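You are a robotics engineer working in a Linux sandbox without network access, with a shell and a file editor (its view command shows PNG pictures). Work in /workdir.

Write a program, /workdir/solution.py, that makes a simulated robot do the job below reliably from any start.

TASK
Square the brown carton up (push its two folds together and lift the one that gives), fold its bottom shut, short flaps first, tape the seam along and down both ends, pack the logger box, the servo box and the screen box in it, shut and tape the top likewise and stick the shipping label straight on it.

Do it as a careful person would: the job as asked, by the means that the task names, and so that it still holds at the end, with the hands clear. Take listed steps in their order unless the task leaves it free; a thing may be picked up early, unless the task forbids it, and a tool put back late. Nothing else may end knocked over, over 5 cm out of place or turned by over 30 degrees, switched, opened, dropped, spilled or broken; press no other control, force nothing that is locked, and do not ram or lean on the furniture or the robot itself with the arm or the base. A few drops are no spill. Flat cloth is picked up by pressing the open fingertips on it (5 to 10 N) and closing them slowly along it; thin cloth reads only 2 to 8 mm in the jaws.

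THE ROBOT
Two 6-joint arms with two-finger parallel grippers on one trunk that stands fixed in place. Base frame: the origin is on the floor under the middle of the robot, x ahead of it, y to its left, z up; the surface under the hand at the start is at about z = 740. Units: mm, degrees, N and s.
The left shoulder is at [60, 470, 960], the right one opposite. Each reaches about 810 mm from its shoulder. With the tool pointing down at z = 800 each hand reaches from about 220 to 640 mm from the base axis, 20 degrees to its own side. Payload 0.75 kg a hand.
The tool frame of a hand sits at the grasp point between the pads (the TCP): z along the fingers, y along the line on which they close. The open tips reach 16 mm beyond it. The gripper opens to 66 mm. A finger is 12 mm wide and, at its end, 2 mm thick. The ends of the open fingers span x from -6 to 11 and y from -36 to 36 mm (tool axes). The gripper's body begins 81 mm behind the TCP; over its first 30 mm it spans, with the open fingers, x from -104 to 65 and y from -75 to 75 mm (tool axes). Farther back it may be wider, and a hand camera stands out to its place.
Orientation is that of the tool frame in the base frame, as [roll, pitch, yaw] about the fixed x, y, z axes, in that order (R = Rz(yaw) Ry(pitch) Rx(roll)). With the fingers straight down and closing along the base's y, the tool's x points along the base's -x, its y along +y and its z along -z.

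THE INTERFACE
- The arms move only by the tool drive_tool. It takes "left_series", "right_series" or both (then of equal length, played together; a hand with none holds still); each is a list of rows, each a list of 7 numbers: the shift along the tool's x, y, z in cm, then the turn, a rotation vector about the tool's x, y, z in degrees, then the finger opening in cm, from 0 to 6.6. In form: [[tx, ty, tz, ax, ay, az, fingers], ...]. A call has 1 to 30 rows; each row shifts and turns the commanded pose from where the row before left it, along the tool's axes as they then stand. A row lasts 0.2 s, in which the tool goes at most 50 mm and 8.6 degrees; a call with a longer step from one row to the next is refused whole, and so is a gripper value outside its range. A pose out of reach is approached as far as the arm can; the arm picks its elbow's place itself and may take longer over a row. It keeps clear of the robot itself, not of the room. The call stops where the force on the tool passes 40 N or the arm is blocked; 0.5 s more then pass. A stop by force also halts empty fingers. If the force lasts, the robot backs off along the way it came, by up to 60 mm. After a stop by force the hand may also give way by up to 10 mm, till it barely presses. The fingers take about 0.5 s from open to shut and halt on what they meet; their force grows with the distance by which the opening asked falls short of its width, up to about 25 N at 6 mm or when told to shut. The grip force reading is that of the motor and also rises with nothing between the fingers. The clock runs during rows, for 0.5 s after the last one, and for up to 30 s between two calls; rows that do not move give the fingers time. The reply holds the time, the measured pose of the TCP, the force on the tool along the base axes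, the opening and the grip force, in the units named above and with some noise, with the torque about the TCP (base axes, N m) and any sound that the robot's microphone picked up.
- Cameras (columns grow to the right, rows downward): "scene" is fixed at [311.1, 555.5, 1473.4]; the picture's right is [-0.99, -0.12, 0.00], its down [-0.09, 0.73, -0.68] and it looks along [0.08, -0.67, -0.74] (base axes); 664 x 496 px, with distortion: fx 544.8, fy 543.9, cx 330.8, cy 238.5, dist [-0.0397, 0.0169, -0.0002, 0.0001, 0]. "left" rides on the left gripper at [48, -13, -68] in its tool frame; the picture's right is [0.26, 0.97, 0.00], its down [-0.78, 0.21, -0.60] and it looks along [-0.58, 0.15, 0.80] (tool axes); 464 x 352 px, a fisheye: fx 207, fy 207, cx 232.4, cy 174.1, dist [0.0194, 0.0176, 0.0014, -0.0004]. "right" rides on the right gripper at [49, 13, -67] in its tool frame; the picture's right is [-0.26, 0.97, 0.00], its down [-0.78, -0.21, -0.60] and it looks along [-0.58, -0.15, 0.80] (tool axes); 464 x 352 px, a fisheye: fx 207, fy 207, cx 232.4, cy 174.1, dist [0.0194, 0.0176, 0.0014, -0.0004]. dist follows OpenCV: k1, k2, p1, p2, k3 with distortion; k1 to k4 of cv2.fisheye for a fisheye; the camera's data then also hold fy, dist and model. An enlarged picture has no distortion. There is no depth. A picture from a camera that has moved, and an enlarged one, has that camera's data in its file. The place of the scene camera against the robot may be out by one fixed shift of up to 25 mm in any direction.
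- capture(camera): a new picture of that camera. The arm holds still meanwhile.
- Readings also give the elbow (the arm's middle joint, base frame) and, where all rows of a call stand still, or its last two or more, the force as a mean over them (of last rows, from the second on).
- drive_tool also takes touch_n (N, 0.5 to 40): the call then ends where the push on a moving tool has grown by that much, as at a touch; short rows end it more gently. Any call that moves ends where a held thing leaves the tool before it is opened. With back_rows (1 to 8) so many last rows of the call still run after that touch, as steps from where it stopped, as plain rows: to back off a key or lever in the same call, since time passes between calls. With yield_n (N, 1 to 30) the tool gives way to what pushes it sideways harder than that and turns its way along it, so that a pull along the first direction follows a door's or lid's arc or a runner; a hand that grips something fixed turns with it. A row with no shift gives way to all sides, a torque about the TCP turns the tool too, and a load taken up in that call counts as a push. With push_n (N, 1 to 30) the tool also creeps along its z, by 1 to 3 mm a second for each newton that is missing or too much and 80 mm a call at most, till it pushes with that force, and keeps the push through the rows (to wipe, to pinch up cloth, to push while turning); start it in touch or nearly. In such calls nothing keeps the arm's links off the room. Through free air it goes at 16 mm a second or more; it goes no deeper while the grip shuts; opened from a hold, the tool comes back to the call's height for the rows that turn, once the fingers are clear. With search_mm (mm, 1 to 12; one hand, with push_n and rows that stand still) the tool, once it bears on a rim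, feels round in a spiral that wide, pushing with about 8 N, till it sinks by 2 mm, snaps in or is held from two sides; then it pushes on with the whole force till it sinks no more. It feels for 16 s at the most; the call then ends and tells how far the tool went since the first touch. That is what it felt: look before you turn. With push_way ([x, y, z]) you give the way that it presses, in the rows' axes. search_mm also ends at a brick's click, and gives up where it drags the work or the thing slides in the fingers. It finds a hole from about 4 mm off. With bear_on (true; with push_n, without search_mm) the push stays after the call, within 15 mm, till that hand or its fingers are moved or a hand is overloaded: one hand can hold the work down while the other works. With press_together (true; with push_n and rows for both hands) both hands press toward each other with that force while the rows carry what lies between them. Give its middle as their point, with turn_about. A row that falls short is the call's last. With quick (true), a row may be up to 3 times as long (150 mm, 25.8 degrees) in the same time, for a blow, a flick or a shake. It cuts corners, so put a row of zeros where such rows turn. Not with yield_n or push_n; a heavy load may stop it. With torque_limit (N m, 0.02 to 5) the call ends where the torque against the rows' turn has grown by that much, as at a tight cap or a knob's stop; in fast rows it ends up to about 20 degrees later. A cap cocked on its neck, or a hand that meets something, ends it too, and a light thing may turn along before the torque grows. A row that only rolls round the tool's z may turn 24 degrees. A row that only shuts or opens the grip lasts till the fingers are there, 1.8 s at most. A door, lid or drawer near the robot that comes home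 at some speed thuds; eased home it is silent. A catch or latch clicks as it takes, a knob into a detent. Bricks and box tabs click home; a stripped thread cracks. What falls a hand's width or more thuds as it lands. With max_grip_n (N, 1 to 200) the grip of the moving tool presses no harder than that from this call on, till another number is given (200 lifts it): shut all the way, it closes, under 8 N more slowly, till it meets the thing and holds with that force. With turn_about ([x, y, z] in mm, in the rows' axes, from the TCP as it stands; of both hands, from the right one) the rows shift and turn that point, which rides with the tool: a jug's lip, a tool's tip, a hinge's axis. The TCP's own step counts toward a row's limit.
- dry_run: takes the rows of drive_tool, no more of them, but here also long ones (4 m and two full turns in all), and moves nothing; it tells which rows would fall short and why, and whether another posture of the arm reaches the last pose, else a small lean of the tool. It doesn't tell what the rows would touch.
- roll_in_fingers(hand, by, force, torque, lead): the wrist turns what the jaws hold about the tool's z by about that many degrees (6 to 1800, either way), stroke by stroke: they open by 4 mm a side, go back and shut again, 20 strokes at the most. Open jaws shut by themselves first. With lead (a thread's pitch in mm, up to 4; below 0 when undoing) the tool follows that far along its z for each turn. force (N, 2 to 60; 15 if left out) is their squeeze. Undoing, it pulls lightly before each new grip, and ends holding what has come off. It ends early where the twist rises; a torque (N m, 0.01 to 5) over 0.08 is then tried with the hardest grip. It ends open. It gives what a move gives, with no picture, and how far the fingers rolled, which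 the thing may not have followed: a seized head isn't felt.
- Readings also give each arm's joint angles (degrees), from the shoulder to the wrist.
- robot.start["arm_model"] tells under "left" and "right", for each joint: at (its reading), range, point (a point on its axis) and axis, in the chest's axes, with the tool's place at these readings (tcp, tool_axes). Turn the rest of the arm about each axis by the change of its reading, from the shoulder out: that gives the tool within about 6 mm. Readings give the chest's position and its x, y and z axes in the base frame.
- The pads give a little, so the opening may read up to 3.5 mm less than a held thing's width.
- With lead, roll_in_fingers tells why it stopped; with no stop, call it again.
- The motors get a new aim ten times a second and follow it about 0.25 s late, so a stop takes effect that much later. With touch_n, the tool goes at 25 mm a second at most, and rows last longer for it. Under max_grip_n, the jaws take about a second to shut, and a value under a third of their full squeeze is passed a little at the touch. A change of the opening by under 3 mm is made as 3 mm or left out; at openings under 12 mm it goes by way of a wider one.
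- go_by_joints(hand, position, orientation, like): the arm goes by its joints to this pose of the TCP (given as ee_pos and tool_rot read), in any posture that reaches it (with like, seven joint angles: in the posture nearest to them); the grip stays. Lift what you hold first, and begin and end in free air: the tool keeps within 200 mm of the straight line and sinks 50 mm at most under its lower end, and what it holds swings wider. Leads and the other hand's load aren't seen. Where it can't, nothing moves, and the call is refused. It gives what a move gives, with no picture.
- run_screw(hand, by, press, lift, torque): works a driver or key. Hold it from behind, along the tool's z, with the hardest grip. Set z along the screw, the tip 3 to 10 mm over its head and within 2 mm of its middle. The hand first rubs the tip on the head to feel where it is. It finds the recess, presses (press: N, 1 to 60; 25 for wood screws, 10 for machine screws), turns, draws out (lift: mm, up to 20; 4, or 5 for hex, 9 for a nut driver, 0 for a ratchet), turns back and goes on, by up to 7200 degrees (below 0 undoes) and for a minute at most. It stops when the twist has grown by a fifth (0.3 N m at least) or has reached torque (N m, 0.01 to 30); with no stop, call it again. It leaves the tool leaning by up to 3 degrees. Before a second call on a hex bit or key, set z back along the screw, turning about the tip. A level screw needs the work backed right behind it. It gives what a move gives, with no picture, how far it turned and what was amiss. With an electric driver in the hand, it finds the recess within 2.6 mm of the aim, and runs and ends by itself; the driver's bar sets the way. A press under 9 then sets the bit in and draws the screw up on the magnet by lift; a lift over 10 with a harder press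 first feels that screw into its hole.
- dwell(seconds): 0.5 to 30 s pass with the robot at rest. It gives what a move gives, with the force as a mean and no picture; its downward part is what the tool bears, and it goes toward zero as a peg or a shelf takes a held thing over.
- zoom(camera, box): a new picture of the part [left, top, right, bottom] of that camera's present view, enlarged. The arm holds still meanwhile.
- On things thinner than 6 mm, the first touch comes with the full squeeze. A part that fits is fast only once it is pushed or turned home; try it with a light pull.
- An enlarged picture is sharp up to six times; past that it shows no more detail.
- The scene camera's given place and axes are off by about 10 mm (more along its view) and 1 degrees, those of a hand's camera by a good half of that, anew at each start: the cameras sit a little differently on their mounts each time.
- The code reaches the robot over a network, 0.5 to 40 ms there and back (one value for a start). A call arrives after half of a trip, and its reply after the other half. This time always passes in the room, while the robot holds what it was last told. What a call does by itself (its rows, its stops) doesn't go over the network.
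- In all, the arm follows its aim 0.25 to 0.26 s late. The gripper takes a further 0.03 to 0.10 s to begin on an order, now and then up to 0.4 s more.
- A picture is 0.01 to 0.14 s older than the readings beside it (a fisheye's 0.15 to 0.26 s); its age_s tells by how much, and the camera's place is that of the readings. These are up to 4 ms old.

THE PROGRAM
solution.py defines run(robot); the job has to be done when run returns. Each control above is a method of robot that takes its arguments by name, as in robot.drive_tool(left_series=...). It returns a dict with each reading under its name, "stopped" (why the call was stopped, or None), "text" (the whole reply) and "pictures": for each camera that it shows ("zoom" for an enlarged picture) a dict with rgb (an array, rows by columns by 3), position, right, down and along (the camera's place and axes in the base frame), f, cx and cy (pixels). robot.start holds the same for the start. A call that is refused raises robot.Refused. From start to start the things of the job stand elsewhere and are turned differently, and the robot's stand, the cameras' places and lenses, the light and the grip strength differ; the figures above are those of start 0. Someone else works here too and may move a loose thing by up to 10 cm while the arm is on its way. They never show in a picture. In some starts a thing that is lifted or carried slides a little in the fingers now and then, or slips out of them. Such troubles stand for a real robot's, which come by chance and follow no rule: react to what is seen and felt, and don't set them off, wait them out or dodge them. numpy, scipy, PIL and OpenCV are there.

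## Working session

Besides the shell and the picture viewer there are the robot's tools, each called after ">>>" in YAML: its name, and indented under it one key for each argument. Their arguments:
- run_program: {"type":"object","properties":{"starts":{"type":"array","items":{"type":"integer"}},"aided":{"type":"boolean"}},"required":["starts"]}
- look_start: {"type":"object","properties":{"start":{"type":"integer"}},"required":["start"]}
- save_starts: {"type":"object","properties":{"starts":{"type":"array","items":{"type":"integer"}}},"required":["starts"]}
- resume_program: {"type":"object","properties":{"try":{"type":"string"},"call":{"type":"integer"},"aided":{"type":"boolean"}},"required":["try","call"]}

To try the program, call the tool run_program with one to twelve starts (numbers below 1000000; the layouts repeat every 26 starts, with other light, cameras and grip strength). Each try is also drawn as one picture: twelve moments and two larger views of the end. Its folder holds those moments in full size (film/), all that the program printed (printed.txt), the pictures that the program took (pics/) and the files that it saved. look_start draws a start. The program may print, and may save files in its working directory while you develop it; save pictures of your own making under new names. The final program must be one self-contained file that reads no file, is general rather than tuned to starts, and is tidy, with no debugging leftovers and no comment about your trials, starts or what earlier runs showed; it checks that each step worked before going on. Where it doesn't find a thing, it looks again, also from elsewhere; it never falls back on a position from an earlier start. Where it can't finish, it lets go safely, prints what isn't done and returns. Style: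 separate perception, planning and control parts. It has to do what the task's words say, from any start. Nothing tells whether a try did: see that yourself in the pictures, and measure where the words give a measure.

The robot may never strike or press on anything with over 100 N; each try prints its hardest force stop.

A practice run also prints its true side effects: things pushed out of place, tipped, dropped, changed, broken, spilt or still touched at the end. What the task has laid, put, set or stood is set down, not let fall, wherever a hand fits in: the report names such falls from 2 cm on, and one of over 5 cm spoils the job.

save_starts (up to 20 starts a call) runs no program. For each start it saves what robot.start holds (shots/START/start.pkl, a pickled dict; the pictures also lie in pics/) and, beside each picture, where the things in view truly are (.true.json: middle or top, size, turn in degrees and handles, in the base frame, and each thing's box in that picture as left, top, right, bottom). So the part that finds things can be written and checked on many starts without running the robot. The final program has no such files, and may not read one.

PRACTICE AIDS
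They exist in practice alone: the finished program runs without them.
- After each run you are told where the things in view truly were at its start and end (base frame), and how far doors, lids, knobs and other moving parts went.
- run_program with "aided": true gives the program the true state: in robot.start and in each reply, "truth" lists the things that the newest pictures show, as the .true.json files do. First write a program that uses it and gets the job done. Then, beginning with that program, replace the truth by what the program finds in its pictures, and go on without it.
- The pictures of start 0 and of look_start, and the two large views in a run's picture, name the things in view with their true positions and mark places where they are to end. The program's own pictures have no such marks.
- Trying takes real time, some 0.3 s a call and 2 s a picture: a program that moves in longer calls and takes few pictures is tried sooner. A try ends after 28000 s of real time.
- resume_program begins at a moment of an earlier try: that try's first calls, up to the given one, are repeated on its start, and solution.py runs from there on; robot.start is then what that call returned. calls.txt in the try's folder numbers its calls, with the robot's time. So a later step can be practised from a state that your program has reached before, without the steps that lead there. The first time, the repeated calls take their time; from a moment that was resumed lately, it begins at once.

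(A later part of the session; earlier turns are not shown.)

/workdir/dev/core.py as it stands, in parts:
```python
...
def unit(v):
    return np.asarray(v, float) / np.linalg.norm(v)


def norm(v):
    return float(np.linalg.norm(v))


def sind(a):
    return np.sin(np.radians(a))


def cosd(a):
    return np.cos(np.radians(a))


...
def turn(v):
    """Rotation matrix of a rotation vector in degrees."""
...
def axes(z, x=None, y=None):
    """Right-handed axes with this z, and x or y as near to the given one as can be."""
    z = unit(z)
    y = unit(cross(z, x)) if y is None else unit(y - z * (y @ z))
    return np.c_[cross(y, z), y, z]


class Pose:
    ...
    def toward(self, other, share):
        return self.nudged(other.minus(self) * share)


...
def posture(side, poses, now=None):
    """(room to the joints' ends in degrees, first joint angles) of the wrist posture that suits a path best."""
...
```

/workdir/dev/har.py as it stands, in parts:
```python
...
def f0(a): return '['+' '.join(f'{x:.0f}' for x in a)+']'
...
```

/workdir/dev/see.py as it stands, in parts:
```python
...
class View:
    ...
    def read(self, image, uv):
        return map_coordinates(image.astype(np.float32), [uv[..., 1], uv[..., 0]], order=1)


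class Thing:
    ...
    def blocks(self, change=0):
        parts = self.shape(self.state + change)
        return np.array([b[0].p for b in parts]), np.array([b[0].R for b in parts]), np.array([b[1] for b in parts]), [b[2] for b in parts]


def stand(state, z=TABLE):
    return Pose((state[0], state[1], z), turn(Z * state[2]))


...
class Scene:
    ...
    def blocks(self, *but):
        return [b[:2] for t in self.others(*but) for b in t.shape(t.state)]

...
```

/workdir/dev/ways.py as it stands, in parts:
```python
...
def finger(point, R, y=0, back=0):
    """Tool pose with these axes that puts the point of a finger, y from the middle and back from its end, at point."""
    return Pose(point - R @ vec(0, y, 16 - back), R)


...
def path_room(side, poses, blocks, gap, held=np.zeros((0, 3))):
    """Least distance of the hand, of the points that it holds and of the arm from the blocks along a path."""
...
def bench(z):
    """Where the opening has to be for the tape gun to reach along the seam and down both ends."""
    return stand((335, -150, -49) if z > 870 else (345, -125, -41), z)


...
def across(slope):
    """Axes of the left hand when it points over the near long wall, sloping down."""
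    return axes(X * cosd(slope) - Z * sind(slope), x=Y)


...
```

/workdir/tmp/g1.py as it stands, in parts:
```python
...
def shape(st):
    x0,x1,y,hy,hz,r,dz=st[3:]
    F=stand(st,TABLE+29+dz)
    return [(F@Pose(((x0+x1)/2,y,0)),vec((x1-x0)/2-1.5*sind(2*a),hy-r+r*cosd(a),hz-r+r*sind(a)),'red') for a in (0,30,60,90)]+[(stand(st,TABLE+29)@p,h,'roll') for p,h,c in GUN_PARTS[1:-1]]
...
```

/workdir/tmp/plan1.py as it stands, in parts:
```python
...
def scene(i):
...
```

```bash
cd /workdir && cat dev/see.py
```

```text
"""perception"""
import cv2
from functools import partial
from scipy.ndimage import map_coordinates, uniform_filter1d
from plan import *

BOARD, FLAP = 3.5, 75.0
MAT = vec(.30, .45, .336)


def colours(rgb):
    """Masks of the colours that the things of the job have, in a balanced picture."""
    h, s, v = cv2.cvtColor(cv2.GaussianBlur(rgb, (0, 0), .6), cv2.COLOR_RGB2HSV).transpose(2, 0, 1)
    return dict(card=(h > 18) & (h < 47) & (s > .3) & (v > .2), teal=(h > 160) & (h < 192) & (s > .55) & (v > .12),
                blue=(h > 194) & (h < 232) & (s > .58) & (v > .1), white=(s < .23) & (v > .42) & ((h < 100) | (h > 170) | (s < .13)),
                red=((h < 19) | (h > 325)) & (s > .4) & (v > .06), roll=((h < 46) | (h > 345)) & (s > .48) & (v > .13),
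                table=(h > 95) & (h < 230) & (s > .2) & (s < .6) & (v > .15), mat=(h > 95) & (h < 170) & (s > .2) & (s < .5) & (v > .15))


class Eye:
    """A hand's camera: its lens, its colour balance and its place on the hand."""

    def __init__(self, arm, picture):
        self.arm, self.f, self.centre = arm, vec(picture['f'], picture['fy']), vec(picture['cx'], picture['cy'])
        self.mount = arm.reading.inv() @ Pose(picture['position'], np.c_[picture['right'], picture['down'], picture['along']])
        self.shift = np.zeros(6)
        self.gain = np.ones(3)
        self.angle = np.linspace(0, 1.6, 800)
        self.radius = self.angle * np.polyval([*picture['dist'][::-1], 1], self.angle ** 2)

    def pixels(self, q):
        r = np.hypot(q[..., 0], q[..., 1]) + 1e-9
        return q[..., :2] * (np.interp(np.arctan2(r, q[..., 2]), self.angle, self.radius) / r)[..., None] * self.f + self.centre

    def rays(self, uv):
        d = (uv - self.centre) / self.f
        r = np.linalg.norm(d, axis=-1, keepdims=True) + 1e-9
        angle = np.interp(r, self.radius, self.angle)
        return np.concatenate([d / r * np.sin(angle), np.cos(angle)], -1)

    def balance(self, views):
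        """Set the colour balance by the green mat."""
        rgb = np.vstack([v.raw[::2, ::2] for v in views]).astype(np.float32) / 255
        for _ in range(2):
            mat = colours(rgb * self.gain.astype(np.float32))['mat']
            self.gain = MAT / np.median(rgb[mat], 0)
        for v in views:
            v.develop()


class View:
    """A picture, with the arm's readings and the parts of it that the robot itself does not cover."""

    def __init__(self, eye, rgb, other=None):
        self.eye, self.q, self.gap, self.slop = eye, eye.arm.q, eye.arm.gap, np.zeros(6)
        self.raw, self.other = rgb, other
        self.develop()
        self.place()
        self.cover()

    def develop(self):
        self.rgb = (self.raw * self.eye.gain / 255).astype(np.float32)
        self.masks = colours(self.rgb)

    def place(self):
        arm = self.eye.arm
        tool, points, dirs = chain(arm.side, self.q + arm.offset)
        self.tool, self.points, self.dirs = arm.base @ tool, points[[0, 1, 2, 3, 4, 5, 0, 0]], np.vstack([dirs, X, Y])
        self.pose = (self.tool @ self.eye.mount.nudged(self.eye.shift)).nudged(self.slop)

    def cover(self):
        rows, columns = self.rgb.shape[:2]
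        free = np.zeros((rows, columns), np.uint8)
        cv2.circle(free, self.eye.centre.astype(int), int(self.eye.f[0] * 1.08), 1, -1)
        free[:3] = free[rows - 25:] = 0
        mount = self.eye.mount.nudged(self.eye.shift)
        free[self.eye.rays(np.indices((columns, rows)).T) @ mount.R[2] < .17] = 0
        for s in (1, -1):
            finger = (np.vstack([FINGER, FINGER[-4:] - 22 * Z]) + Y * self.gap / 2) * vec(1, s, 1)
            outline = cv2.convexHull(self.eye.pixels(mount.local(finger)).astype(np.int32))
            cv2.fillPoly(free, [outline], 0)
            cv2.polylines(free, [outline], True, 0, 9)
        for ball in () if self.other is None else self.other:
            if self.pose.local(ball[:3])[2] > 0:
                cv2.circle(free, self.pixels(ball[:3]).astype(int), int(self.eye.f[0] * ball[3] / norm(ball[:3] - self.pose.p)) + 2, 0, -1)
        self.free = free

    def pixels(self, points):
        return self.eye.pixels(self.pose.local(points))

    def read(self, image, uv):
        return map_coordinates(image.astype(np.float32), [uv[..., 1], uv[..., 0]], order=1)


class Thing:
    """A model made of blocks. shape(state) gives (pose, half size, colour) of each; spread is how unsure the state is."""

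    def __init__(self, shape, state, spread, level=TABLE, turns=()):
        self.shape, self.state, self.spread = shape, np.array(state, float), np.array(spread, float)
        self.level, self.turns, self.share = level, turns, 0

    def blocks(self, change=0):
        parts = self.shape(self.state + change)
        return np.array([b[0].p for b in parts]), np.array([b[0].R for b in parts]), np.array([b[1] for b in parts]), [b[2] for b in parts]


def stand(state, z=TABLE):
    return Pose((state[0], state[1], z), turn(Z * state[2]))


def carton_slabs(skew=90., flaps=np.zeros(8)):
    """(pose, half size) of each wall, its bottom flap and its top flap; x runs along the carton, y to its top."""
    d = vec(cosd(skew), 0, sind(skew)) * 75
    hinges = [-110 * X - d, 110 * X - d, 110 * X + d, -110 * X + d]
    slabs = []
    for i in range(4):
        a, b = hinges[i], hinges[(i + 1) % 4]
        along = unit(b - a)
        inward = cross(along, Y)
        length, height = norm(b - a) / 2, (45.5, 41.7)[i % 2]
        middle = (a + b - inward * BOARD) / 2
        slabs.append((Pose(middle, np.c_[along, Y, inward]), vec(length, height, BOARD / 2)))
        for end, fold in ((-Y, flaps[i]), (Y, flaps[i + 4])):
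            out = end * cosd(fold) + inward * sind(fold)
            slabs.append((Pose(middle + end * height + out * FLAP / 2, np.c_[along, out, cross(along, out)]),
                          vec(length - BOARD, FLAP / 2, BOARD / 2)))
    return slabs


def lying_carton(state):
    """x, y and turn of the wall that lies on the table, and the angle at its folds."""
    frame = stand(state, TABLE + BOARD) @ Pose(vec(cosd(state[3]), 0, sind(state[3])) * 75)
    return [(frame @ pose, half, 'card') for pose, half in carton_slabs(state[3])]


UPRIGHT = np.c_[-Y, -Z, X]


def placed_carton(attitude, height, lower, state):
    """x, y and turn of its middle, the angle at its folds and those of the near, right, far and left flap of one end."""
    frame = stand(state, height) @ Pose(R=attitude)
    return [(frame @ pose, half, 'card') for pose, half in carton_slabs(state[3], np.r_[state[4:], [lower] * 4])]


def box_shape(size, colour, state):
    return [(stand(state, TABLE + size[2] / 2), vec(*size) / 2, colour)]


def first_hits(origin, rays, centres, frames, halves):
    """Distance along each ray to each block (inf where it misses)."""
    o = np.einsum('bi,bij->bj', origin - centres, frames)[:, None]
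    d = rays @ frames
    d = np.where(np.abs(d) < 1e-9, 1e-9, d)
    middle, half = -o / d, halves[:, None] / np.abs(d)
    enter, leave = (middle - half).max(2), (middle + half).min(2)
    return np.where((enter < leave) & (enter > 0), enter, np.inf)


def outline(view, centres, frames, halves, names, step=5):
    """Points where one colour ends in the view: block, place on it, pixel and outward direction."""
    eye = np.einsum('bi,bij->bj', view.pose.p - centres, frames)
    block, place, way = [], [], []
    for b, (o, h) in enumerate(zip(eye, halves)):
        for axis in np.flatnonzero((h > 4) & (names[b] != 'dark')):
            i, j = (axis + 1) % 3, (axis + 2) % 3
            n = int(np.clip(2 * h[axis] * view.eye.f[0] / norm(o) / step, 2, 30))
            for si, sj in ((1, 1), (1, -1), (-1, 1), (-1, -1)):
                if (si * o[i] > h[i]) != (sj * o[j] > h[j]):
                    p = np.zeros((n, 3))
                    p[:, axis], p[:, i], p[:, j] = np.linspace(-1, 1, n + 2)[1:-1] * h[axis], si * h[i], sj * h[j]
                    block += [b] * n
                    way += [axis] * n
                    place.append(p)
    block, place = np.array(block), np.vstack(place)
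    points = centres[block] + np.einsum('nij,nj->ni', frames[block], place)
    uv = view.pixels(points)
    along = view.pixels(points + frames[block, :, way]) - uv
    out = np.c_[-along[:, 1], along[:, 0]] / (np.linalg.norm(along, axis=1, keepdims=True) + 1e-9)
    keep = view.read(view.free, uv) > .99
    block, place, uv, out = block[keep], place[keep], uv[keep], out[keep]
    def first(offset):
        t = first_hits(view.pose.p, view.eye.rays(uv + out * offset) @ view.pose.R.T, centres, frames, halves)
        return np.where(np.isfinite(t.min(0)), t.argmin(0), -1)
    out[first(.1) == block] *= -1
    kinds = np.array([*names, ''])
    keep = (first(-.1) == block) & (kinds[first(.1)] != kinds[block]) & (kinds[first(2.5)] != kinds[block])
    return block[keep], place[keep], uv[keep], out[keep]


def edges(view, kinds, uv, out, reach):
    """How far along out each colour truly ends (pixels), and whether that could be told."""
    s = np.arange(-reach - 4, reach + 4.1, .5)
    line = uv[:, None] + out[:, None] * s[:, None]
    inside = np.zeros(line.shape[:2])
    for kind in set(kinds):
        inside[kinds == kind] = view.read(view.masks[kind], line[kinds == kind])
    share, free = uniform_filter1d(inside, 5), uniform_filter1d(view.read(view.free, line), 9)
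    score = share[:, 4:-12] * (1 - share[:, 12:-4]) * (free[:, 8:-8] > .99)
    best = (score * (1 - .3 * (s[8:-8] / reach) ** 2)).argmax(1)
    rows = np.arange(len(uv))
    offset, good = s[8:-8][best], score[rows, best] > .6
    for _ in range(2):
        near = uv[:, None] + out[:, None] * (offset[:, None] + np.linspace(-2.5, 2.5, 11))[..., None]
        profile = np.stack([view.read(view.rgb[..., c], near) for c in range(3)], -1)
        contrast = profile[:, :2].mean(1) - profile[:, -2:].mean(1)
        mix = np.einsum('nkc,nc->nk', profile - profile[:, -2:].mean(1, keepdims=True), contrast) / (np.sum(contrast ** 2, 1, keepdims=True) + 1e-9)
        offset = offset + np.clip(np.clip(mix, 0, 1)[:, 1:-1].sum(1) * .5 - 2.25, -1.5, 1.5)
    return offset, good & (np.linalg.norm(contrast, axis=1) > .06)


SLOP = vec(.5, .5, .5, .1, .1, .1)
ARM_SPREAD, MOUNT_SPREAD = vec(.6, .6, .6, 2, 1.2, 4, 2.5, 2.5, 2.5, .5, .5), vec(6, 6, 8, .6, .6, .6)


def fit(views, things, reaches, calibrate=False, slop=SLOP, around=(), doubt=1):
    """Bring the things' outlines onto the pictures' edges; gives for each thing the share of its outline that was found."""
    hiding = [(*t.blocks()[:3], ['dark'] * len(t.blocks()[3])) for t in around]
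    eyes = list(dict.fromkeys(v.eye for v in views)) if calibrate else []
    groups = [(t, 'state', t.spread * doubt) for t in things] + [(v, 'slop', slop) for v in views]
    groups += [g for e in eyes for g in ((e.arm, 'errors', ARM_SPREAD), (e, 'shift', MOUNT_SPREAD))]
    ends = np.cumsum([len(g[2]) for g in groups])
    span = {g[0]: slice(end - len(g[2]), end) for g, end in zip(groups, ends)}
    spread = np.concatenate([g[2] for g in groups]) + 1e-6
    x = np.concatenate([getattr(owner, name) for owner, name, _ in groups])
    prior = np.where(np.arange(len(x)) < ends[len(things) - 1], x, 0)
    for reach in reaches:
        parts = [t.blocks() for t in things] + hiding
        centres, frames, halves = (np.concatenate([p[k] for p in parts]) for k in range(3))
        names, owner = np.concatenate([p[3] for p in parts]), np.concatenate([[k] * len(p[3]) for k, p in enumerate(parts)])
        first = np.cumsum([0] + [len(p[3]) for p in parts])
        moves = [(k, span[t].start + i, *(a - b for a, b in zip(t.blocks(np.eye(len(t.state))[i] * .01)[:2], parts[k])))
                 for k, t in enumerate(things) for i in np.flatnonzero(t.spread)]
        rows, errors, whose, tried = [], [], [], np.zeros(len(things))
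        for v in views:
            block, place, uv, out = outline(v, centres, frames, halves, names)
            tried += np.bincount(owner[block], minlength=len(things))
            if not len(block):
                continue
            offset, good = edges(v, names[block], uv, out, reach)
            block, place, uv, out = block[good], place[good], uv[good], out[good]
            points = centres[block] + np.einsum('nij,nj->ni', frames[block], place)
            slope = np.stack([((v.pixels(points + d * .1) - uv) * out).sum(1) * 10 for d in np.eye(3)], 1)
            J = np.zeros((len(block), len(x)))
            for k, column, shift, swing in moves:
                mine = owner[block] == k
                b = block[mine] - first[k]
                J[mine, column] = ((shift[b] + np.einsum('nij,nj->ni', swing[b], place[mine])) * slope[mine]).sum(1) * 100
            camera = -np.c_[slope, np.radians(np.cross(points - v.pose.p, slope))]
            J[:, span[v]] = camera
            if calibrate:
                J[:, span[v.eye]] = np.c_[camera[:, :3] @ v.tool.R, camera[:, 3:] @ v.tool.R]
                turns = camera @ np.c_[np.radians(np.cross(v.dirs, v.pose.p - v.points)), v.dirs].T
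                J[:, span[v.eye.arm]] = np.c_[turns[:, :6], camera[:, :3], turns[:, 6:]]
            rows.append(J), errors.append(offset[good]), whose.append(owner[block])
        if not rows:
            return np.zeros(len(things))
        J, error, whose = np.vstack(rows), np.concatenate(errors), np.concatenate(whose)
        step = np.zeros(len(x))
        for scale in (reach / 2, reach / 4, reach / 6):
            weight = 1 / (1 + ((error - J @ step) / max(scale, .4)) ** 2) / max(scale, .6) ** 2
            normal = J.T @ (J * weight[:, None]) + np.diag(spread ** -2)
            step = np.linalg.solve(normal, J.T @ (error * weight) + (prior - x) / spread ** 2)
        x = x + step
        for item, name, _ in groups:
            setattr(item, name, x[span[item]])
        for v in views:
            v.place()
    fit.last = dict(normal=normal - np.diag(spread ** -2), error=error - J @ step, cov=np.linalg.inv(normal), span=span, whose=whose, tried=tried) #dbg
    return np.bincount(whose[np.abs(error - J @ step) < 1], minlength=len(things)) / np.maximum(tried, 12)


ROLLER = vec(142, -51, 0)
GUN_PARTS = [(Pose((-88, -17, 0)), vec(65, 10, 20), 'roll')] + [
    (Pose((38, 7.5, 0), turn(Z * a)), vec(54.5, 10.8, 25), 'roll') for a in np.arange(0, 180, 22.5)] + [(Pose(ROLLER), vec(11, 11, 25), 'dark')]


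def gun_shape(state):
    return [(stand(state, TABLE + 29) @ pose, half, colour) for pose, half, colour in GUN_PARTS]


def label_shape(state):
    frame = stand(state, TABLE + 75)
    return [(frame, vec(57, 38, .3), 'white'), (frame @ Pose((26, 0, -38)), vec(59, 60, 37), 'dark')]


GRID = np.stack(np.meshgrid(np.arange(60, 820, 4.), np.arange(-760, 760, 4.), indexing='ij'), -1)


def solid(mask, convex):
    """The mask without the holes that print leaves in it."""
    mask = cv2.morphologyEx(mask.astype(np.uint8), cv2.MORPH_CLOSE, np.ones((5, 5)))
    for contour in cv2.findContours(mask, cv2.RETR_EXTERNAL, cv2.CHAIN_APPROX_SIMPLE)[0]:
        if cv2.contourArea(contour) < 8000:
            cv2.fillPoly(mask, [cv2.convexHull(contour) if convex else contour], 1)
    return mask


def search(views, thing, taken=()):
    """Likely states of a thing, best first, from where its colour fills all views at the height of its top."""
    centres, frames, halves, names = Thing(thing.shape, np.r_[0, 0, 0, thing.state[3:]], thing.spread).blocks()
    points = np.dstack([GRID, np.full(GRID.shape[:2], thing.level)])
    hits, seen = np.zeros((2, *GRID.shape[:2]), np.float32)
    for v in views:
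        uv = v.pixels(points)
        sight = v.pose.p - points
        free = v.read(v.free, uv) * (sight[..., 2] / np.linalg.norm(sight, axis=2)) ** 3
        hits += free * v.read(solid(v.masks[names[0]], names[0] in ('teal', 'blue')), uv)
        seen += free
    filled = (hits / (seen + .05)) ** 2
    for block in taken:
        filled[depth(points.reshape(-1, 3), block).reshape(filled.shape) < 4] = 0
    corners = centres[:, None] + np.einsum('bij,bkj->bki', frames, halves[:, None] * np.array(list(np.ndindex(2, 2, 2))) * 2 - halves[:, None])
    corners, found = corners[np.array(names) == names[0]], []
    size = int(np.abs(corners[..., :2]).max() * 1.5 / 4) + 8
    for angle in thing.turns:
        inside = np.zeros((2 * size + 1,) * 2, np.uint8)
        for part in corners @ turn(Z * angle).T:
            cv2.fillConvexPoly(inside, cv2.convexHull(np.int32(np.round(part[:, 1::-1] / 4 + size))), 1)
        rim = cv2.dilate(inside, np.ones((9, 9))) - inside
        score = cv2.filter2D(filled, -1, inside / inside.sum() - rim / rim.sum(), borderType=cv2.BORDER_CONSTANT)
        at = np.unravel_index(score.argmax(), score.shape)
        found.append((score[at], np.r_[GRID[at], angle, thing.state[3:]]))
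    return [state for _, state in sorted(found, key=lambda f: -f[0])]


def clutter(views, known):
    """For each place of the grid, the distance to the nearest one that shows neither bare table nor a known block."""
    points = np.dstack([GRID, np.full(GRID.shape[:2], TABLE)])
    bare = np.zeros(GRID.shape[:2], bool)
    for v in views:
        uv = v.pixels(points)
        bare |= v.read(v.free & cv2.erode(v.masks['table'].astype(np.uint8), np.ones((3, 3))), uv) > .99
    for pose, half in known:
        bare |= depth(points.reshape(-1, 3), (pose, half + 80 * Z)).reshape(bare.shape) < 15
    return 4 * cv2.distanceTransform(cv2.morphologyEx(bare.astype(np.uint8), cv2.MORPH_CLOSE, np.ones((6, 6))), cv2.DIST_L2, 3)


def taped(views, top):
    """For each millimetre up the near end, along the seam and down the far end: whether tape is seen on it."""
    s, x = np.meshgrid(np.arange(-170., 171), (-46, -38, -12, 12, 38, 46))
    down = np.maximum(np.abs(s) - 113.5, 0)
    points = top.at(np.dstack([x, np.clip(s, -113.5, 113.5), 1.75 - down]))
    outward = np.where(down[..., None] > 0, np.sign(s)[..., None] * top.R[:, 1], Z)
    votes = np.zeros(s.shape[1])
    for v in views:
        sight, uv = v.pose.p - points, v.pixels(points)
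        facing = (outward * sight).sum(2) / np.linalg.norm(sight, axis=2) * v.read(v.free, uv)
        pale = v.read(v.rgb[..., 2], uv) / (v.read(v.rgb[..., 0], uv) + .01)
        votes += np.where(pale[2:4].max(0) < .65 * np.median(pale[[0, 1, 4, 5]], 0), 1, -1) * np.maximum(facing.min(0) - .15, 0)
    return uniform_filter1d(votes, 5) > 0


BOXES = {'logger box': (vec(120, 55, 40), 'teal'), 'servo box': (vec(75, 50, 34), 'blue'), 'screen box': (vec(80, 50, 30), 'white')}
SURE = .45


class Scene:
    """The things of the job, and where they were last seen."""

    def __init__(self):
        spread = (20, 20, 10)
        self.things = {'carton': Thing(lying_carton, (0, 0, 0, 2.5), (*spread, .1), TABLE + 6, range(-170, -9, 5)),
                       'label': Thing(label_shape, (0, 0, 0), spread, TABLE + 75, range(-60, 61, 10)),
                       'tape gun': Thing(gun_shape, (0, 0, 0), spread, TABLE + 50, range(0, 360, 10))}
        for name, (size, colour) in BOXES.items():
            self.things[name] = Thing(partial(box_shape, size, colour), (0, 0, 0), spread, TABLE + size[2] - 2, range(0, 180, 10))
        self.known = set()

    def __getitem__(self, name):
        return self.things[name]

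    def others(self, *names):
        return [t for n, t in self.things.items() if n in self.known and n not in names]

    def blocks(self, *but):
        return [b[:2] for t in self.others(*but) for b in t.shape(t.state)]

    def survey(self, views):
        """Find all things, and with their help the errors of the arms and the cameras; gives the names of those not found."""
        eyes = dict.fromkeys(v.eye for v in views)
        for eye in eyes:
            eye.balance([v for v in views if v.eye is eye])
        self.known.clear()
        carton = self['carton']
        carton.state = search(views, carton)[0]
        if fit(views, [carton], (30, 25, 20, 12, 8, 5, 3), True, 2 * SLOP)[0] > SURE:
            for v in views:
                v.cover()
            for name in self.things:
                self.find(name, views)
            fit(views, self.others(), (3, 2, 2), True)
            self.clutter = clutter(views, self.blocks())
        return [n for n in self.things if n not in self.known]

    def bare(self, points):
        """Whether these places are well away from the table's edge and from all that is no part of the job."""
        return map_coordinates(self.clutter, ((points[:, :2] - GRID[0, 0]) / 4).T, order=0).min() > 35

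    def set_carton(self, attitude, height, lower, state):
        spread = (20, 20, 10, 2, 6, 6, 6, 6)
        self.things['carton'] = Thing(partial(placed_carton, attitude, height, lower), state, spread, height, range(int(state[2]) - 45, int(state[2]) + 46, 5))

    def track(self, name, views, reaches=(6, 4, 3, 2), start=None, doubt=1):
        """Fit a thing from where it is believed to be; True if the pictures bear the result out."""
        thing = self[name]
        before, thing.state = thing.state, thing.state if start is None else start
        thing.share = fit(views, [thing], reaches, around=self.others(name), doubt=doubt)[0]
        if thing.share < SURE:
            thing.state = before
            return False
        self.known.add(name)
        return True

    def find(self, name, views):
        """Search the whole table for a thing."""
        taken = [] if name == 'carton' else [(pose, half + 40 * Z) for pose, half in self.blocks(name, 'carton')]
        return any(self.track(name, views, (10, 6, 4, 3, 2), state) for state in search(views, self[name], taken)[:3])
```

```bash
cd /workdir; cat tmp/lb.py; cat tmp/L
```

```text
import sys; sys.path.insert(0,'/workdir/tmp')
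from plan1 import *
for i in range(26):
    S=scene(i); L=stand(S['label'].state,TABLE+75); o=[]
    for top in (bench(833),):
      carton=[(top-Z*45,vec(79,114,48))]; other=S.blocks('carton','label',*BOXES)+[S['label'].shape(S['label'].state)[1][:2]]
      for skew in (0,15,30,45):
        for m in (1,-1):
            R=turn(Z*skew)@axes(X*cosd(10)-Z*sind(10),x=m*Y); g=L@finger(vec(-40,0,0),R); path=[g-g.R[:,2]*40+Z*13,g]
            o.append(f"{posture('right',path+[g+Z*100])[0]:4.0f}/{path_room('right',path,carton+ROOM+other,24):<3.0f}")
        o.append('|')
    print(f'{i:2}',f0(S['label'].state).ljust(15),*o)
#!/bin/bash
# last run's log, short
d=$(ls -d /workdir/runs/* | sort | tail -1); cut -c1-${1:-135} $d/log.txt | sed 's/ c\[.*//'
```

View /workdir/start0/pics/000_scene.png

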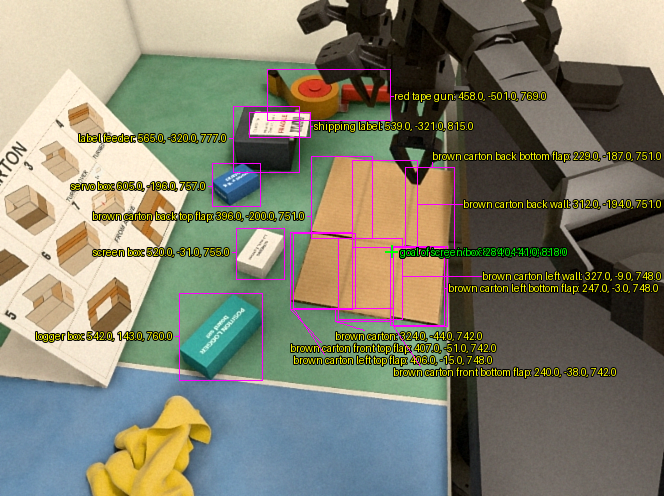

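```bash
cd /workdir && cat > tmp/lb2.py <<'E'
import sys; sys.path.insert(0,'/workdir/tmp')
from plan1 import *
def clampway(start,end,wall,point,roll,lift):
    up = unit(start.R[2] * cosd(roll) + end.R[2] * sind(roll))
    out = {s: unit(wall) * SIGN[s] * np.sign(end.R[1] @ wall) for s in SIDES}
    grips = {s: finger(point + out[s] * (norm(wall) + 1), axes(-out[s] * cosd(8) - up * sind(8), x=-up)) for s in SIDES}
    hands = lambda carton, gap=0: {s: carton @ (grips[s] + out[s] * gap) for s in SIDES}
    way = [start.toward(end, k / 8) + Z * lift for k in range(9)]
    return [round(posture(s,[hands(start,45)[s]+Z*60]+[hands(p)[s] for p in (start,*way,end)]+[hands(end,25)[s]+Z*90])[0]) for s in SIDES]
Ss=[scene(i) for i in range(26)]
for x,y,yaw in ((335,0,-30),(335,30,-30),(335,50,-35),(320,30,-40),(350,30,-40),(335,70,-30)):
    top=stand((x,y,yaw),833); xx=31
    lay = lambda a, z, pitch: top @ finger(vec(xx, a, z + 1.75), axes(Y * cosd(pitch) - Z * sind(pitch), x=-X))
    press = lambda a, z=0, across_seam=0: top @ finger(vec(xx + across_seam, a, z + 2.5), turn(-25 * Z) @ across(40), -2)
    path = [lay(-32, 90, 10), lay(-32, 50, 10), lay(-34, 38, 12), lay(-38, 22, 20), lay(-41, 10, 25),lay(-110,70,25)]
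    print(x,y,yaw,'clamp',clampway(bench(833)-Z*45.5,top-Z*45.5,78.5*X,vec(0,0,15),0,6),'lay',round(posture('right',path)[0]),'press',round(posture('left',[press(50,80),press(38),press(-45),press(45,0,26)])[0]))
    o=[]
    for S in Ss:
        L=stand(S['label'].state,TABLE+75)
        carton=[(top-Z*45,vec(79,114,48))]; other=S.blocks('carton','label',*BOXES)+[S['label'].shape(S['label'].state)[1][:2]]
        R=axes(X*cosd(10)-Z*sind(10),x=Y); g=L@finger(vec(-40,0,0),R); path=[g-g.R[:,2]*45+Z*13,g]
        o.append(f"{posture('right',path+[g+Z*100])[0]:.0f}/{path_room('right',path,carton+other,24):.0f}")
    print('   ',*o)
E
python3 tmp/lb2.py
```

```text
335 0 -30 clamp [29, -362] lay 33 press 17
    25/9 36/9 36/9 35/9 38/-6 42/9 25/9 41/9 29/-19 39/9 34/9 41/9 27/9 37/9 36/9 39/9 35/-8 39/9 33/9 35/9 31/9 41/9 45/9 40/9 32/9 43/9
335 30 -30 clamp [26, -362] lay 38 press -18
    25/9 36/9 36/9 35/9 38/9 42/9 25/9 41/9 29/-8 39/9 34/9 41/9 27/9 37/9 36/9 39/9 35/1 39/9 33/9 35/9 31/9 41/9 45/9 40/9 32/9 43/9
335 50 -35 clamp [22, -362] lay 42 press 32
    25/9 36/9 36/9 35/9 38/9 42/9 25/9 41/9 29/-6 39/9 34/9 41/9 27/9 37/9 36/9 39/9 35/9 39/9 33/9 35/9 31/9 41/9 45/9 40/9 32/9 43/9
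320 30 -40 clamp [22, -26] lay 37 press 39
    25/9 36/9 36/9 35/9 38/9 42/9 25/9 41/9 29/-4 39/9 34/9 41/9 27/9 37/9 36/9 39/9 35/9 39/9 33/9 35/9 31/9 41/9 45/9 40/9 32/9 43/9
350 30 -40 clamp [23, -362] lay 40 press 45
    25/9 36/9 36/9 35/9 38/9 42/9 25/9 41/9 29/-8 39/9 34/9 41/9 27/9 37/9 36/9 39/9 35/2 39/9 33/9 35/9 31/9 41/9 45/9 40/9 32/9 43/9
335 70 -30 clamp [22, -362] lay 46 press 18
    25/9 36/9 36/9 35/9 38/9 42/9 25/9 41/9 29/-5 39/9 34/9 41/9 27/9 37/9 36/9 39/9 35/9 39/9 33/9 35/9 31/9 41/9 45/9 40/9 32/9 43/9
```

```bash
cd /workdir && cat >> tmp/lb2.py <<'E'
E
python3 - <<'E'
import re
s=open('/workdir/tmp/lb2.py').read()
s=s.replace("for x,y,yaw in ((335,0,-30),(335,30,-30),(335,50,-35),(320,30,-40),(350,30,-40),(335,70,-30)):","for x,y,yaw in ((335,60,-50),(360,60,-50),(335,90,-50),(350,90,-55),(380,60,-60),(310,70,-50),(350,110,-60),(380,30,-60)):")
s=s.replace("'press',","round(path_room('right',path,ROOM,0)),'press',")
s=s.replace("    print('   ',*o)","    print('   ',o[4],o[8],o[16],o[21],o[22],o[23])")
s+="\nprint(Ss[8]['label'].state,Ss[4]['label'].state)\n"
open('/workdir/tmp/lb2.py','w').write(s)
E
python3 tmp/lb2.py
```

```text
335 60 -50 clamp [13, -8] lay 49 29 press 54
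    38/9 29/9 35/9 41/9 45/9 40/9
360 60 -50 clamp [15, -26] lay 50 46 press 55
    38/9 29/-0 35/9 41/9 45/9 40/9
335 90 -50 clamp [7, -22] lay 51 29 press 54
    38/9 29/9 35/9 41/9 45/9 40/9
350 90 -55 clamp [8, -10] lay 50 30 press 57
    38/9 29/9 35/9 41/9 45/9 40/9
380 60 -60 clamp [19, 1] lay 48 43 press 56
    38/9 29/3 35/9 41/9 45/9 40/9
310 70 -50 clamp [9, 2] lay 48 15 press 52
    38/9 29/9 35/9 41/9 45/9 40/9
350 110 -60 clamp [8, -1] lay 49 26 press 57
    38/9 29/9 35/9 41/9 45/9 40/9
380 30 -60 clamp [23, 8] lay 47 43 press 54
    38/9 29/-7 35/9 41/9 45/9 40/9
[ 612. -223.  -28.] [ 626. -242.  -18.]
```

```bash
cd /workdir && cat > tmp/lb.py <<'E'
import sys; sys.path.insert(0,'/workdir/tmp')
from plan1 import *
for i in range(26):
    S=scene(i); L=stand(S['label'].state,TABLE+75); o=[]
    top=bench(833)
    carton=[(top-Z*45,vec(79,114,48))]; other=S.blocks('carton','label',*BOXES)
    for pitch in (10,20,25,30):
        for skew in (0,12):
            R=turn(Z*skew)@axes(X*cosd(pitch)-Z*sind(pitch),x=Y); g=L@finger(vec(-40,0,21*sind(pitch)-3),R); path=[g-L.R[:,0]*30,g]
            o.append(f"{posture('right',path+[g+Z*100])[0]:4.0f}/{path_room('right',path,carton+ROOM+other,24):<3.0f}")
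        o.append('|')
    print(f'{i:2}',f0(S['label'].state).ljust(15),*o)
E
python3 tmp/lb.py
```

```text
 0 [539 -321 3]      24/15    21/17  |   35/16    33/31  |   36/21    33/33  |   37/31    35/39  |
 1 [603 -262 18]     35/17    35/17  |   49/38    49/38  |   50/50    50/50  |   51/61    47/61  |
 2 [630 -346 6]      36/17    35/17  |   50/38    49/38  |   51/50    50/44  |   52/61    52/49  |
 3 [630 -380 0]      35/17    34/17  |   49/38    48/38  |   50/50    49/50  |   51/61    50/52  |
 4 [626 -242 -18]    38/-28   47/-28 |   46/8     52/12  |   50/6     58/16  |   54/5     59/16  |
 5 [562 -310 -8]     42/-18   29/17  |   46/14    42/19  |   48/16    43/23  |   49/15    44/31  |
 6 [580 -430 0]      25/17    25/17  |   36/38    37/38  |   37/50    37/50  |   38/61    38/61  |
 7 [628 -236 6]      41/-22   41/11  |   56/16    57/35  |   59/36    58/46  |   57/43    57/52  |
 8 [612 -223 -28]    29/-28   37/-28 |   36/-23   45/-18 |   39/-25   49/-20 |   40/-17   53/-17 |
 9 [630 -280 0]      39/-15   39/17  |   54/20    55/38  |   59/40    56/50  |   58/59    57/52  |
10 [621 -350 7]      34/17    34/17  |   47/38    47/28  |   48/50    48/28  |   50/54    49/30  |
11 [669 -407 -5]     40/17    40/17  |   56/38    56/38  |   58/50    57/50  |   55/61    58/61  |
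12 [566 -303 19]     26/17    28/17  |   38/38    40/38  |   39/50    41/50  |   40/61    42/61  |
13 [611 -282 5]      36/2     36/17  |   52/27    49/38  |   53/44    50/50  |   54/56    52/61  |
14 [590 -321 -7]     36/-11   32/17  |   48/18    45/38  |   51/35    46/50  |   52/45    47/57  |
15 [630 -280 0]      39/-15   39/17  |   54/20    55/38  |   59/40    56/50  |   58/59    57/52  |
16 [626 -237 -20]    35/-28   45/-28 |   44/2     51/8   |   48/1     57/10  |   51/-0    59/9   |
17 [630 -280 0]      39/-15   39/17  |   54/20    55/38  |   59/40    56/50  |   58/59    57/52  |
18 [580 -280 0]      33/-21   32/17  |   48/14    45/25  |   50/21    46/29  |   51/25    47/36  |
19 [630 -380 0]      35/17    34/17  |   49/38    48/38  |   50/50    49/50  |   51/61    50/52  |
20 [564 -253 11]     31/-1    30/17  |   44/4     42/17  |   45/13    43/22  |   46/22    44/31  |
21 [488 -264 -6]     42/-28   34/-28 |   42/-22   36/-11 |   43/-25   36/-11 |   43/-26   37/-12 |
22 [617 -226 -8]     45/-28   41/-28 |   50/0     55/5   |   56/3     59/14  |   59/2     58/17  |
23 [601 -243 -2]     40/-28   38/-21 |   51/5     53/13  |   58/13    55/19  |   59/12    56/29  |
24 [578 -311 -1]     31/2     29/17  |   45/24    42/38  |   46/37    43/45  |   47/41    44/51  |
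25 [673 -308 -5]     43/17    44/16  |   58/38    59/14  |   59/44    59/17  |   58/45    53/23  |
```

```bash
cd /workdir && cat > tmp/lb2.py <<'E'
import sys; sys.path.insert(0,'/workdir/tmp')
from plan1 import *
Ss=[scene(i) for i in range(26)]
B=bench(833)
for tilt in (35,45,55):
  for m in (1,-1):
    push=lambda d,z=0: B@finger(vec(78.5-d,0,-50+z),axes(-X*cosd(tilt)-Z*sind(tilt),x=m*Z))
    path=[push(-20,80),push(-20),push(70)]
    print(tilt,m,round(posture('right',path)[0]),round(path_room('right',[push(-10)],[(B-Z*45,vec(79,114,48))],66)),[round(path_room('right',path,S.blocks('carton',*BOXES),66)) for S in Ss])
for d,a in ((50,0),(65,0),(80,0)):
    top=B@Pose((-d,a,0)); xx=31
    lay = lambda a, z, pitch: top @ finger(vec(xx, a, z + 1.75), axes(Y * cosd(pitch) - Z * sind(pitch), x=-X))
    press = lambda a, z=0, across_seam=0: top @ finger(vec(xx + across_seam, a, z + 2.5), turn(-25 * Z) @ across(40), -2)
    path = [lay(-32, 90, 10), lay(-32, 50, 10), lay(-34, 38, 12), lay(-38, 22, 20), lay(-41, 10, 25),lay(-110,70,25)]
    print(top.p.round(),'lay',round(posture('right',path)[0]),round(path_room('right',path,ROOM,0)),round(min(norm(p.at(20,43,-127)-vec(58,-488,914)) for p in path)),'press',round(posture('left',[press(50,80),press(38),press(-45),press(45,0,26)])[0]))
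    o=[]
    for S in Ss:
        L=stand(S['label'].state,TABLE+75)
        carton=[(top-Z*45,vec(79,114,48))]; other=S.blocks('carton','label',*BOXES)
        R=axes(X*cosd(20)-Z*sind(20),x=Y); g=L@finger(vec(-40,0,4),R); path=[g-L.R[:,0]*30,g]
        o.append(f"{posture('right',path+[g+Z*100])[0]:.0f}/{path_room('right',path,carton+other,24):.0f}")
    print('   ',*o)
E
python3 tmp/lb2.py
```

```text
35 1 29 4 [-33, -5, 6, 21, 3, -33, 31, 10, 11, 6, -4, 64, -33, -7, -27, 6, 8, 6, -33, 21, -22, -33, 10, -7, -33, 31]
35 -1 29 7 [-14, 13, 48, 56, 30, 1, 68, 24, 20, 42, 48, 80, -8, 25, 26, 42, 29, 42, 0, 56, -3, -31, 21, 12, 11, 54]
45 1 36 3 [-21, 0, 2, 22, 3, -20, 33, 17, 11, 0, 0, 66, -21, 0, -12, 0, 8, 0, -13, 22, -19, -21, 10, -7, -13, 32]
45 -1 35 7 [0, 10, 67, 89, 29, 4, 91, 41, 24, 41, 63, 118, 4, 20, 22, 41, 28, 41, 4, 89, 3, -12, 24, 12, 7, 71]
55 1 42 2 [5, 5, 26, 45, 15, 5, 51, 19, 13, 17, 23, 82, 5, 5, 5, 17, 19, 17, 5, 45, 5, 5, 17, 5, 5, 52]
55 -1 42 6 [9, 23, 79, 100, 44, 14, 103, 53, 31, 54, 76, 145, 17, 36, 39, 54, 43, 54, 10, 100, 6, 6, 40, 29, 26, 84]
[307. -92. 833.] lay 14 28 264 press 7
    36/66 49/72 50/42 49/42 46/13 46/26 36/42 56/46 36/12 54/42 47/42 56/48 38/59 52/61 48/40 54/42 44/12 54/42 48/32 49/42 44/49 42/-5 50/13 51/19 46/51 58/42
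[296. -82. 833.] lay 15 21 268 press -18
    36/81 49/72 50/42 49/42 46/17 46/33 36/42 56/58 36/12 54/42 47/42 56/48 38/59 52/73 48/51 54/42 44/14 54/42 48/42 49/42 44/58 42/0 50/19 51/27 46/61 58/42
[285. -73. 833.] lay 16 11 273 press -6
    36/81 49/72 50/42 49/42 46/24 46/42 36/42 56/61 36/12 54/42 47/42 56/48 38/59 52/80 48/63 54/42 44/20 54/42 48/52 49/42 44/69 42/9 50/27 51/37 46/63 58/42
```

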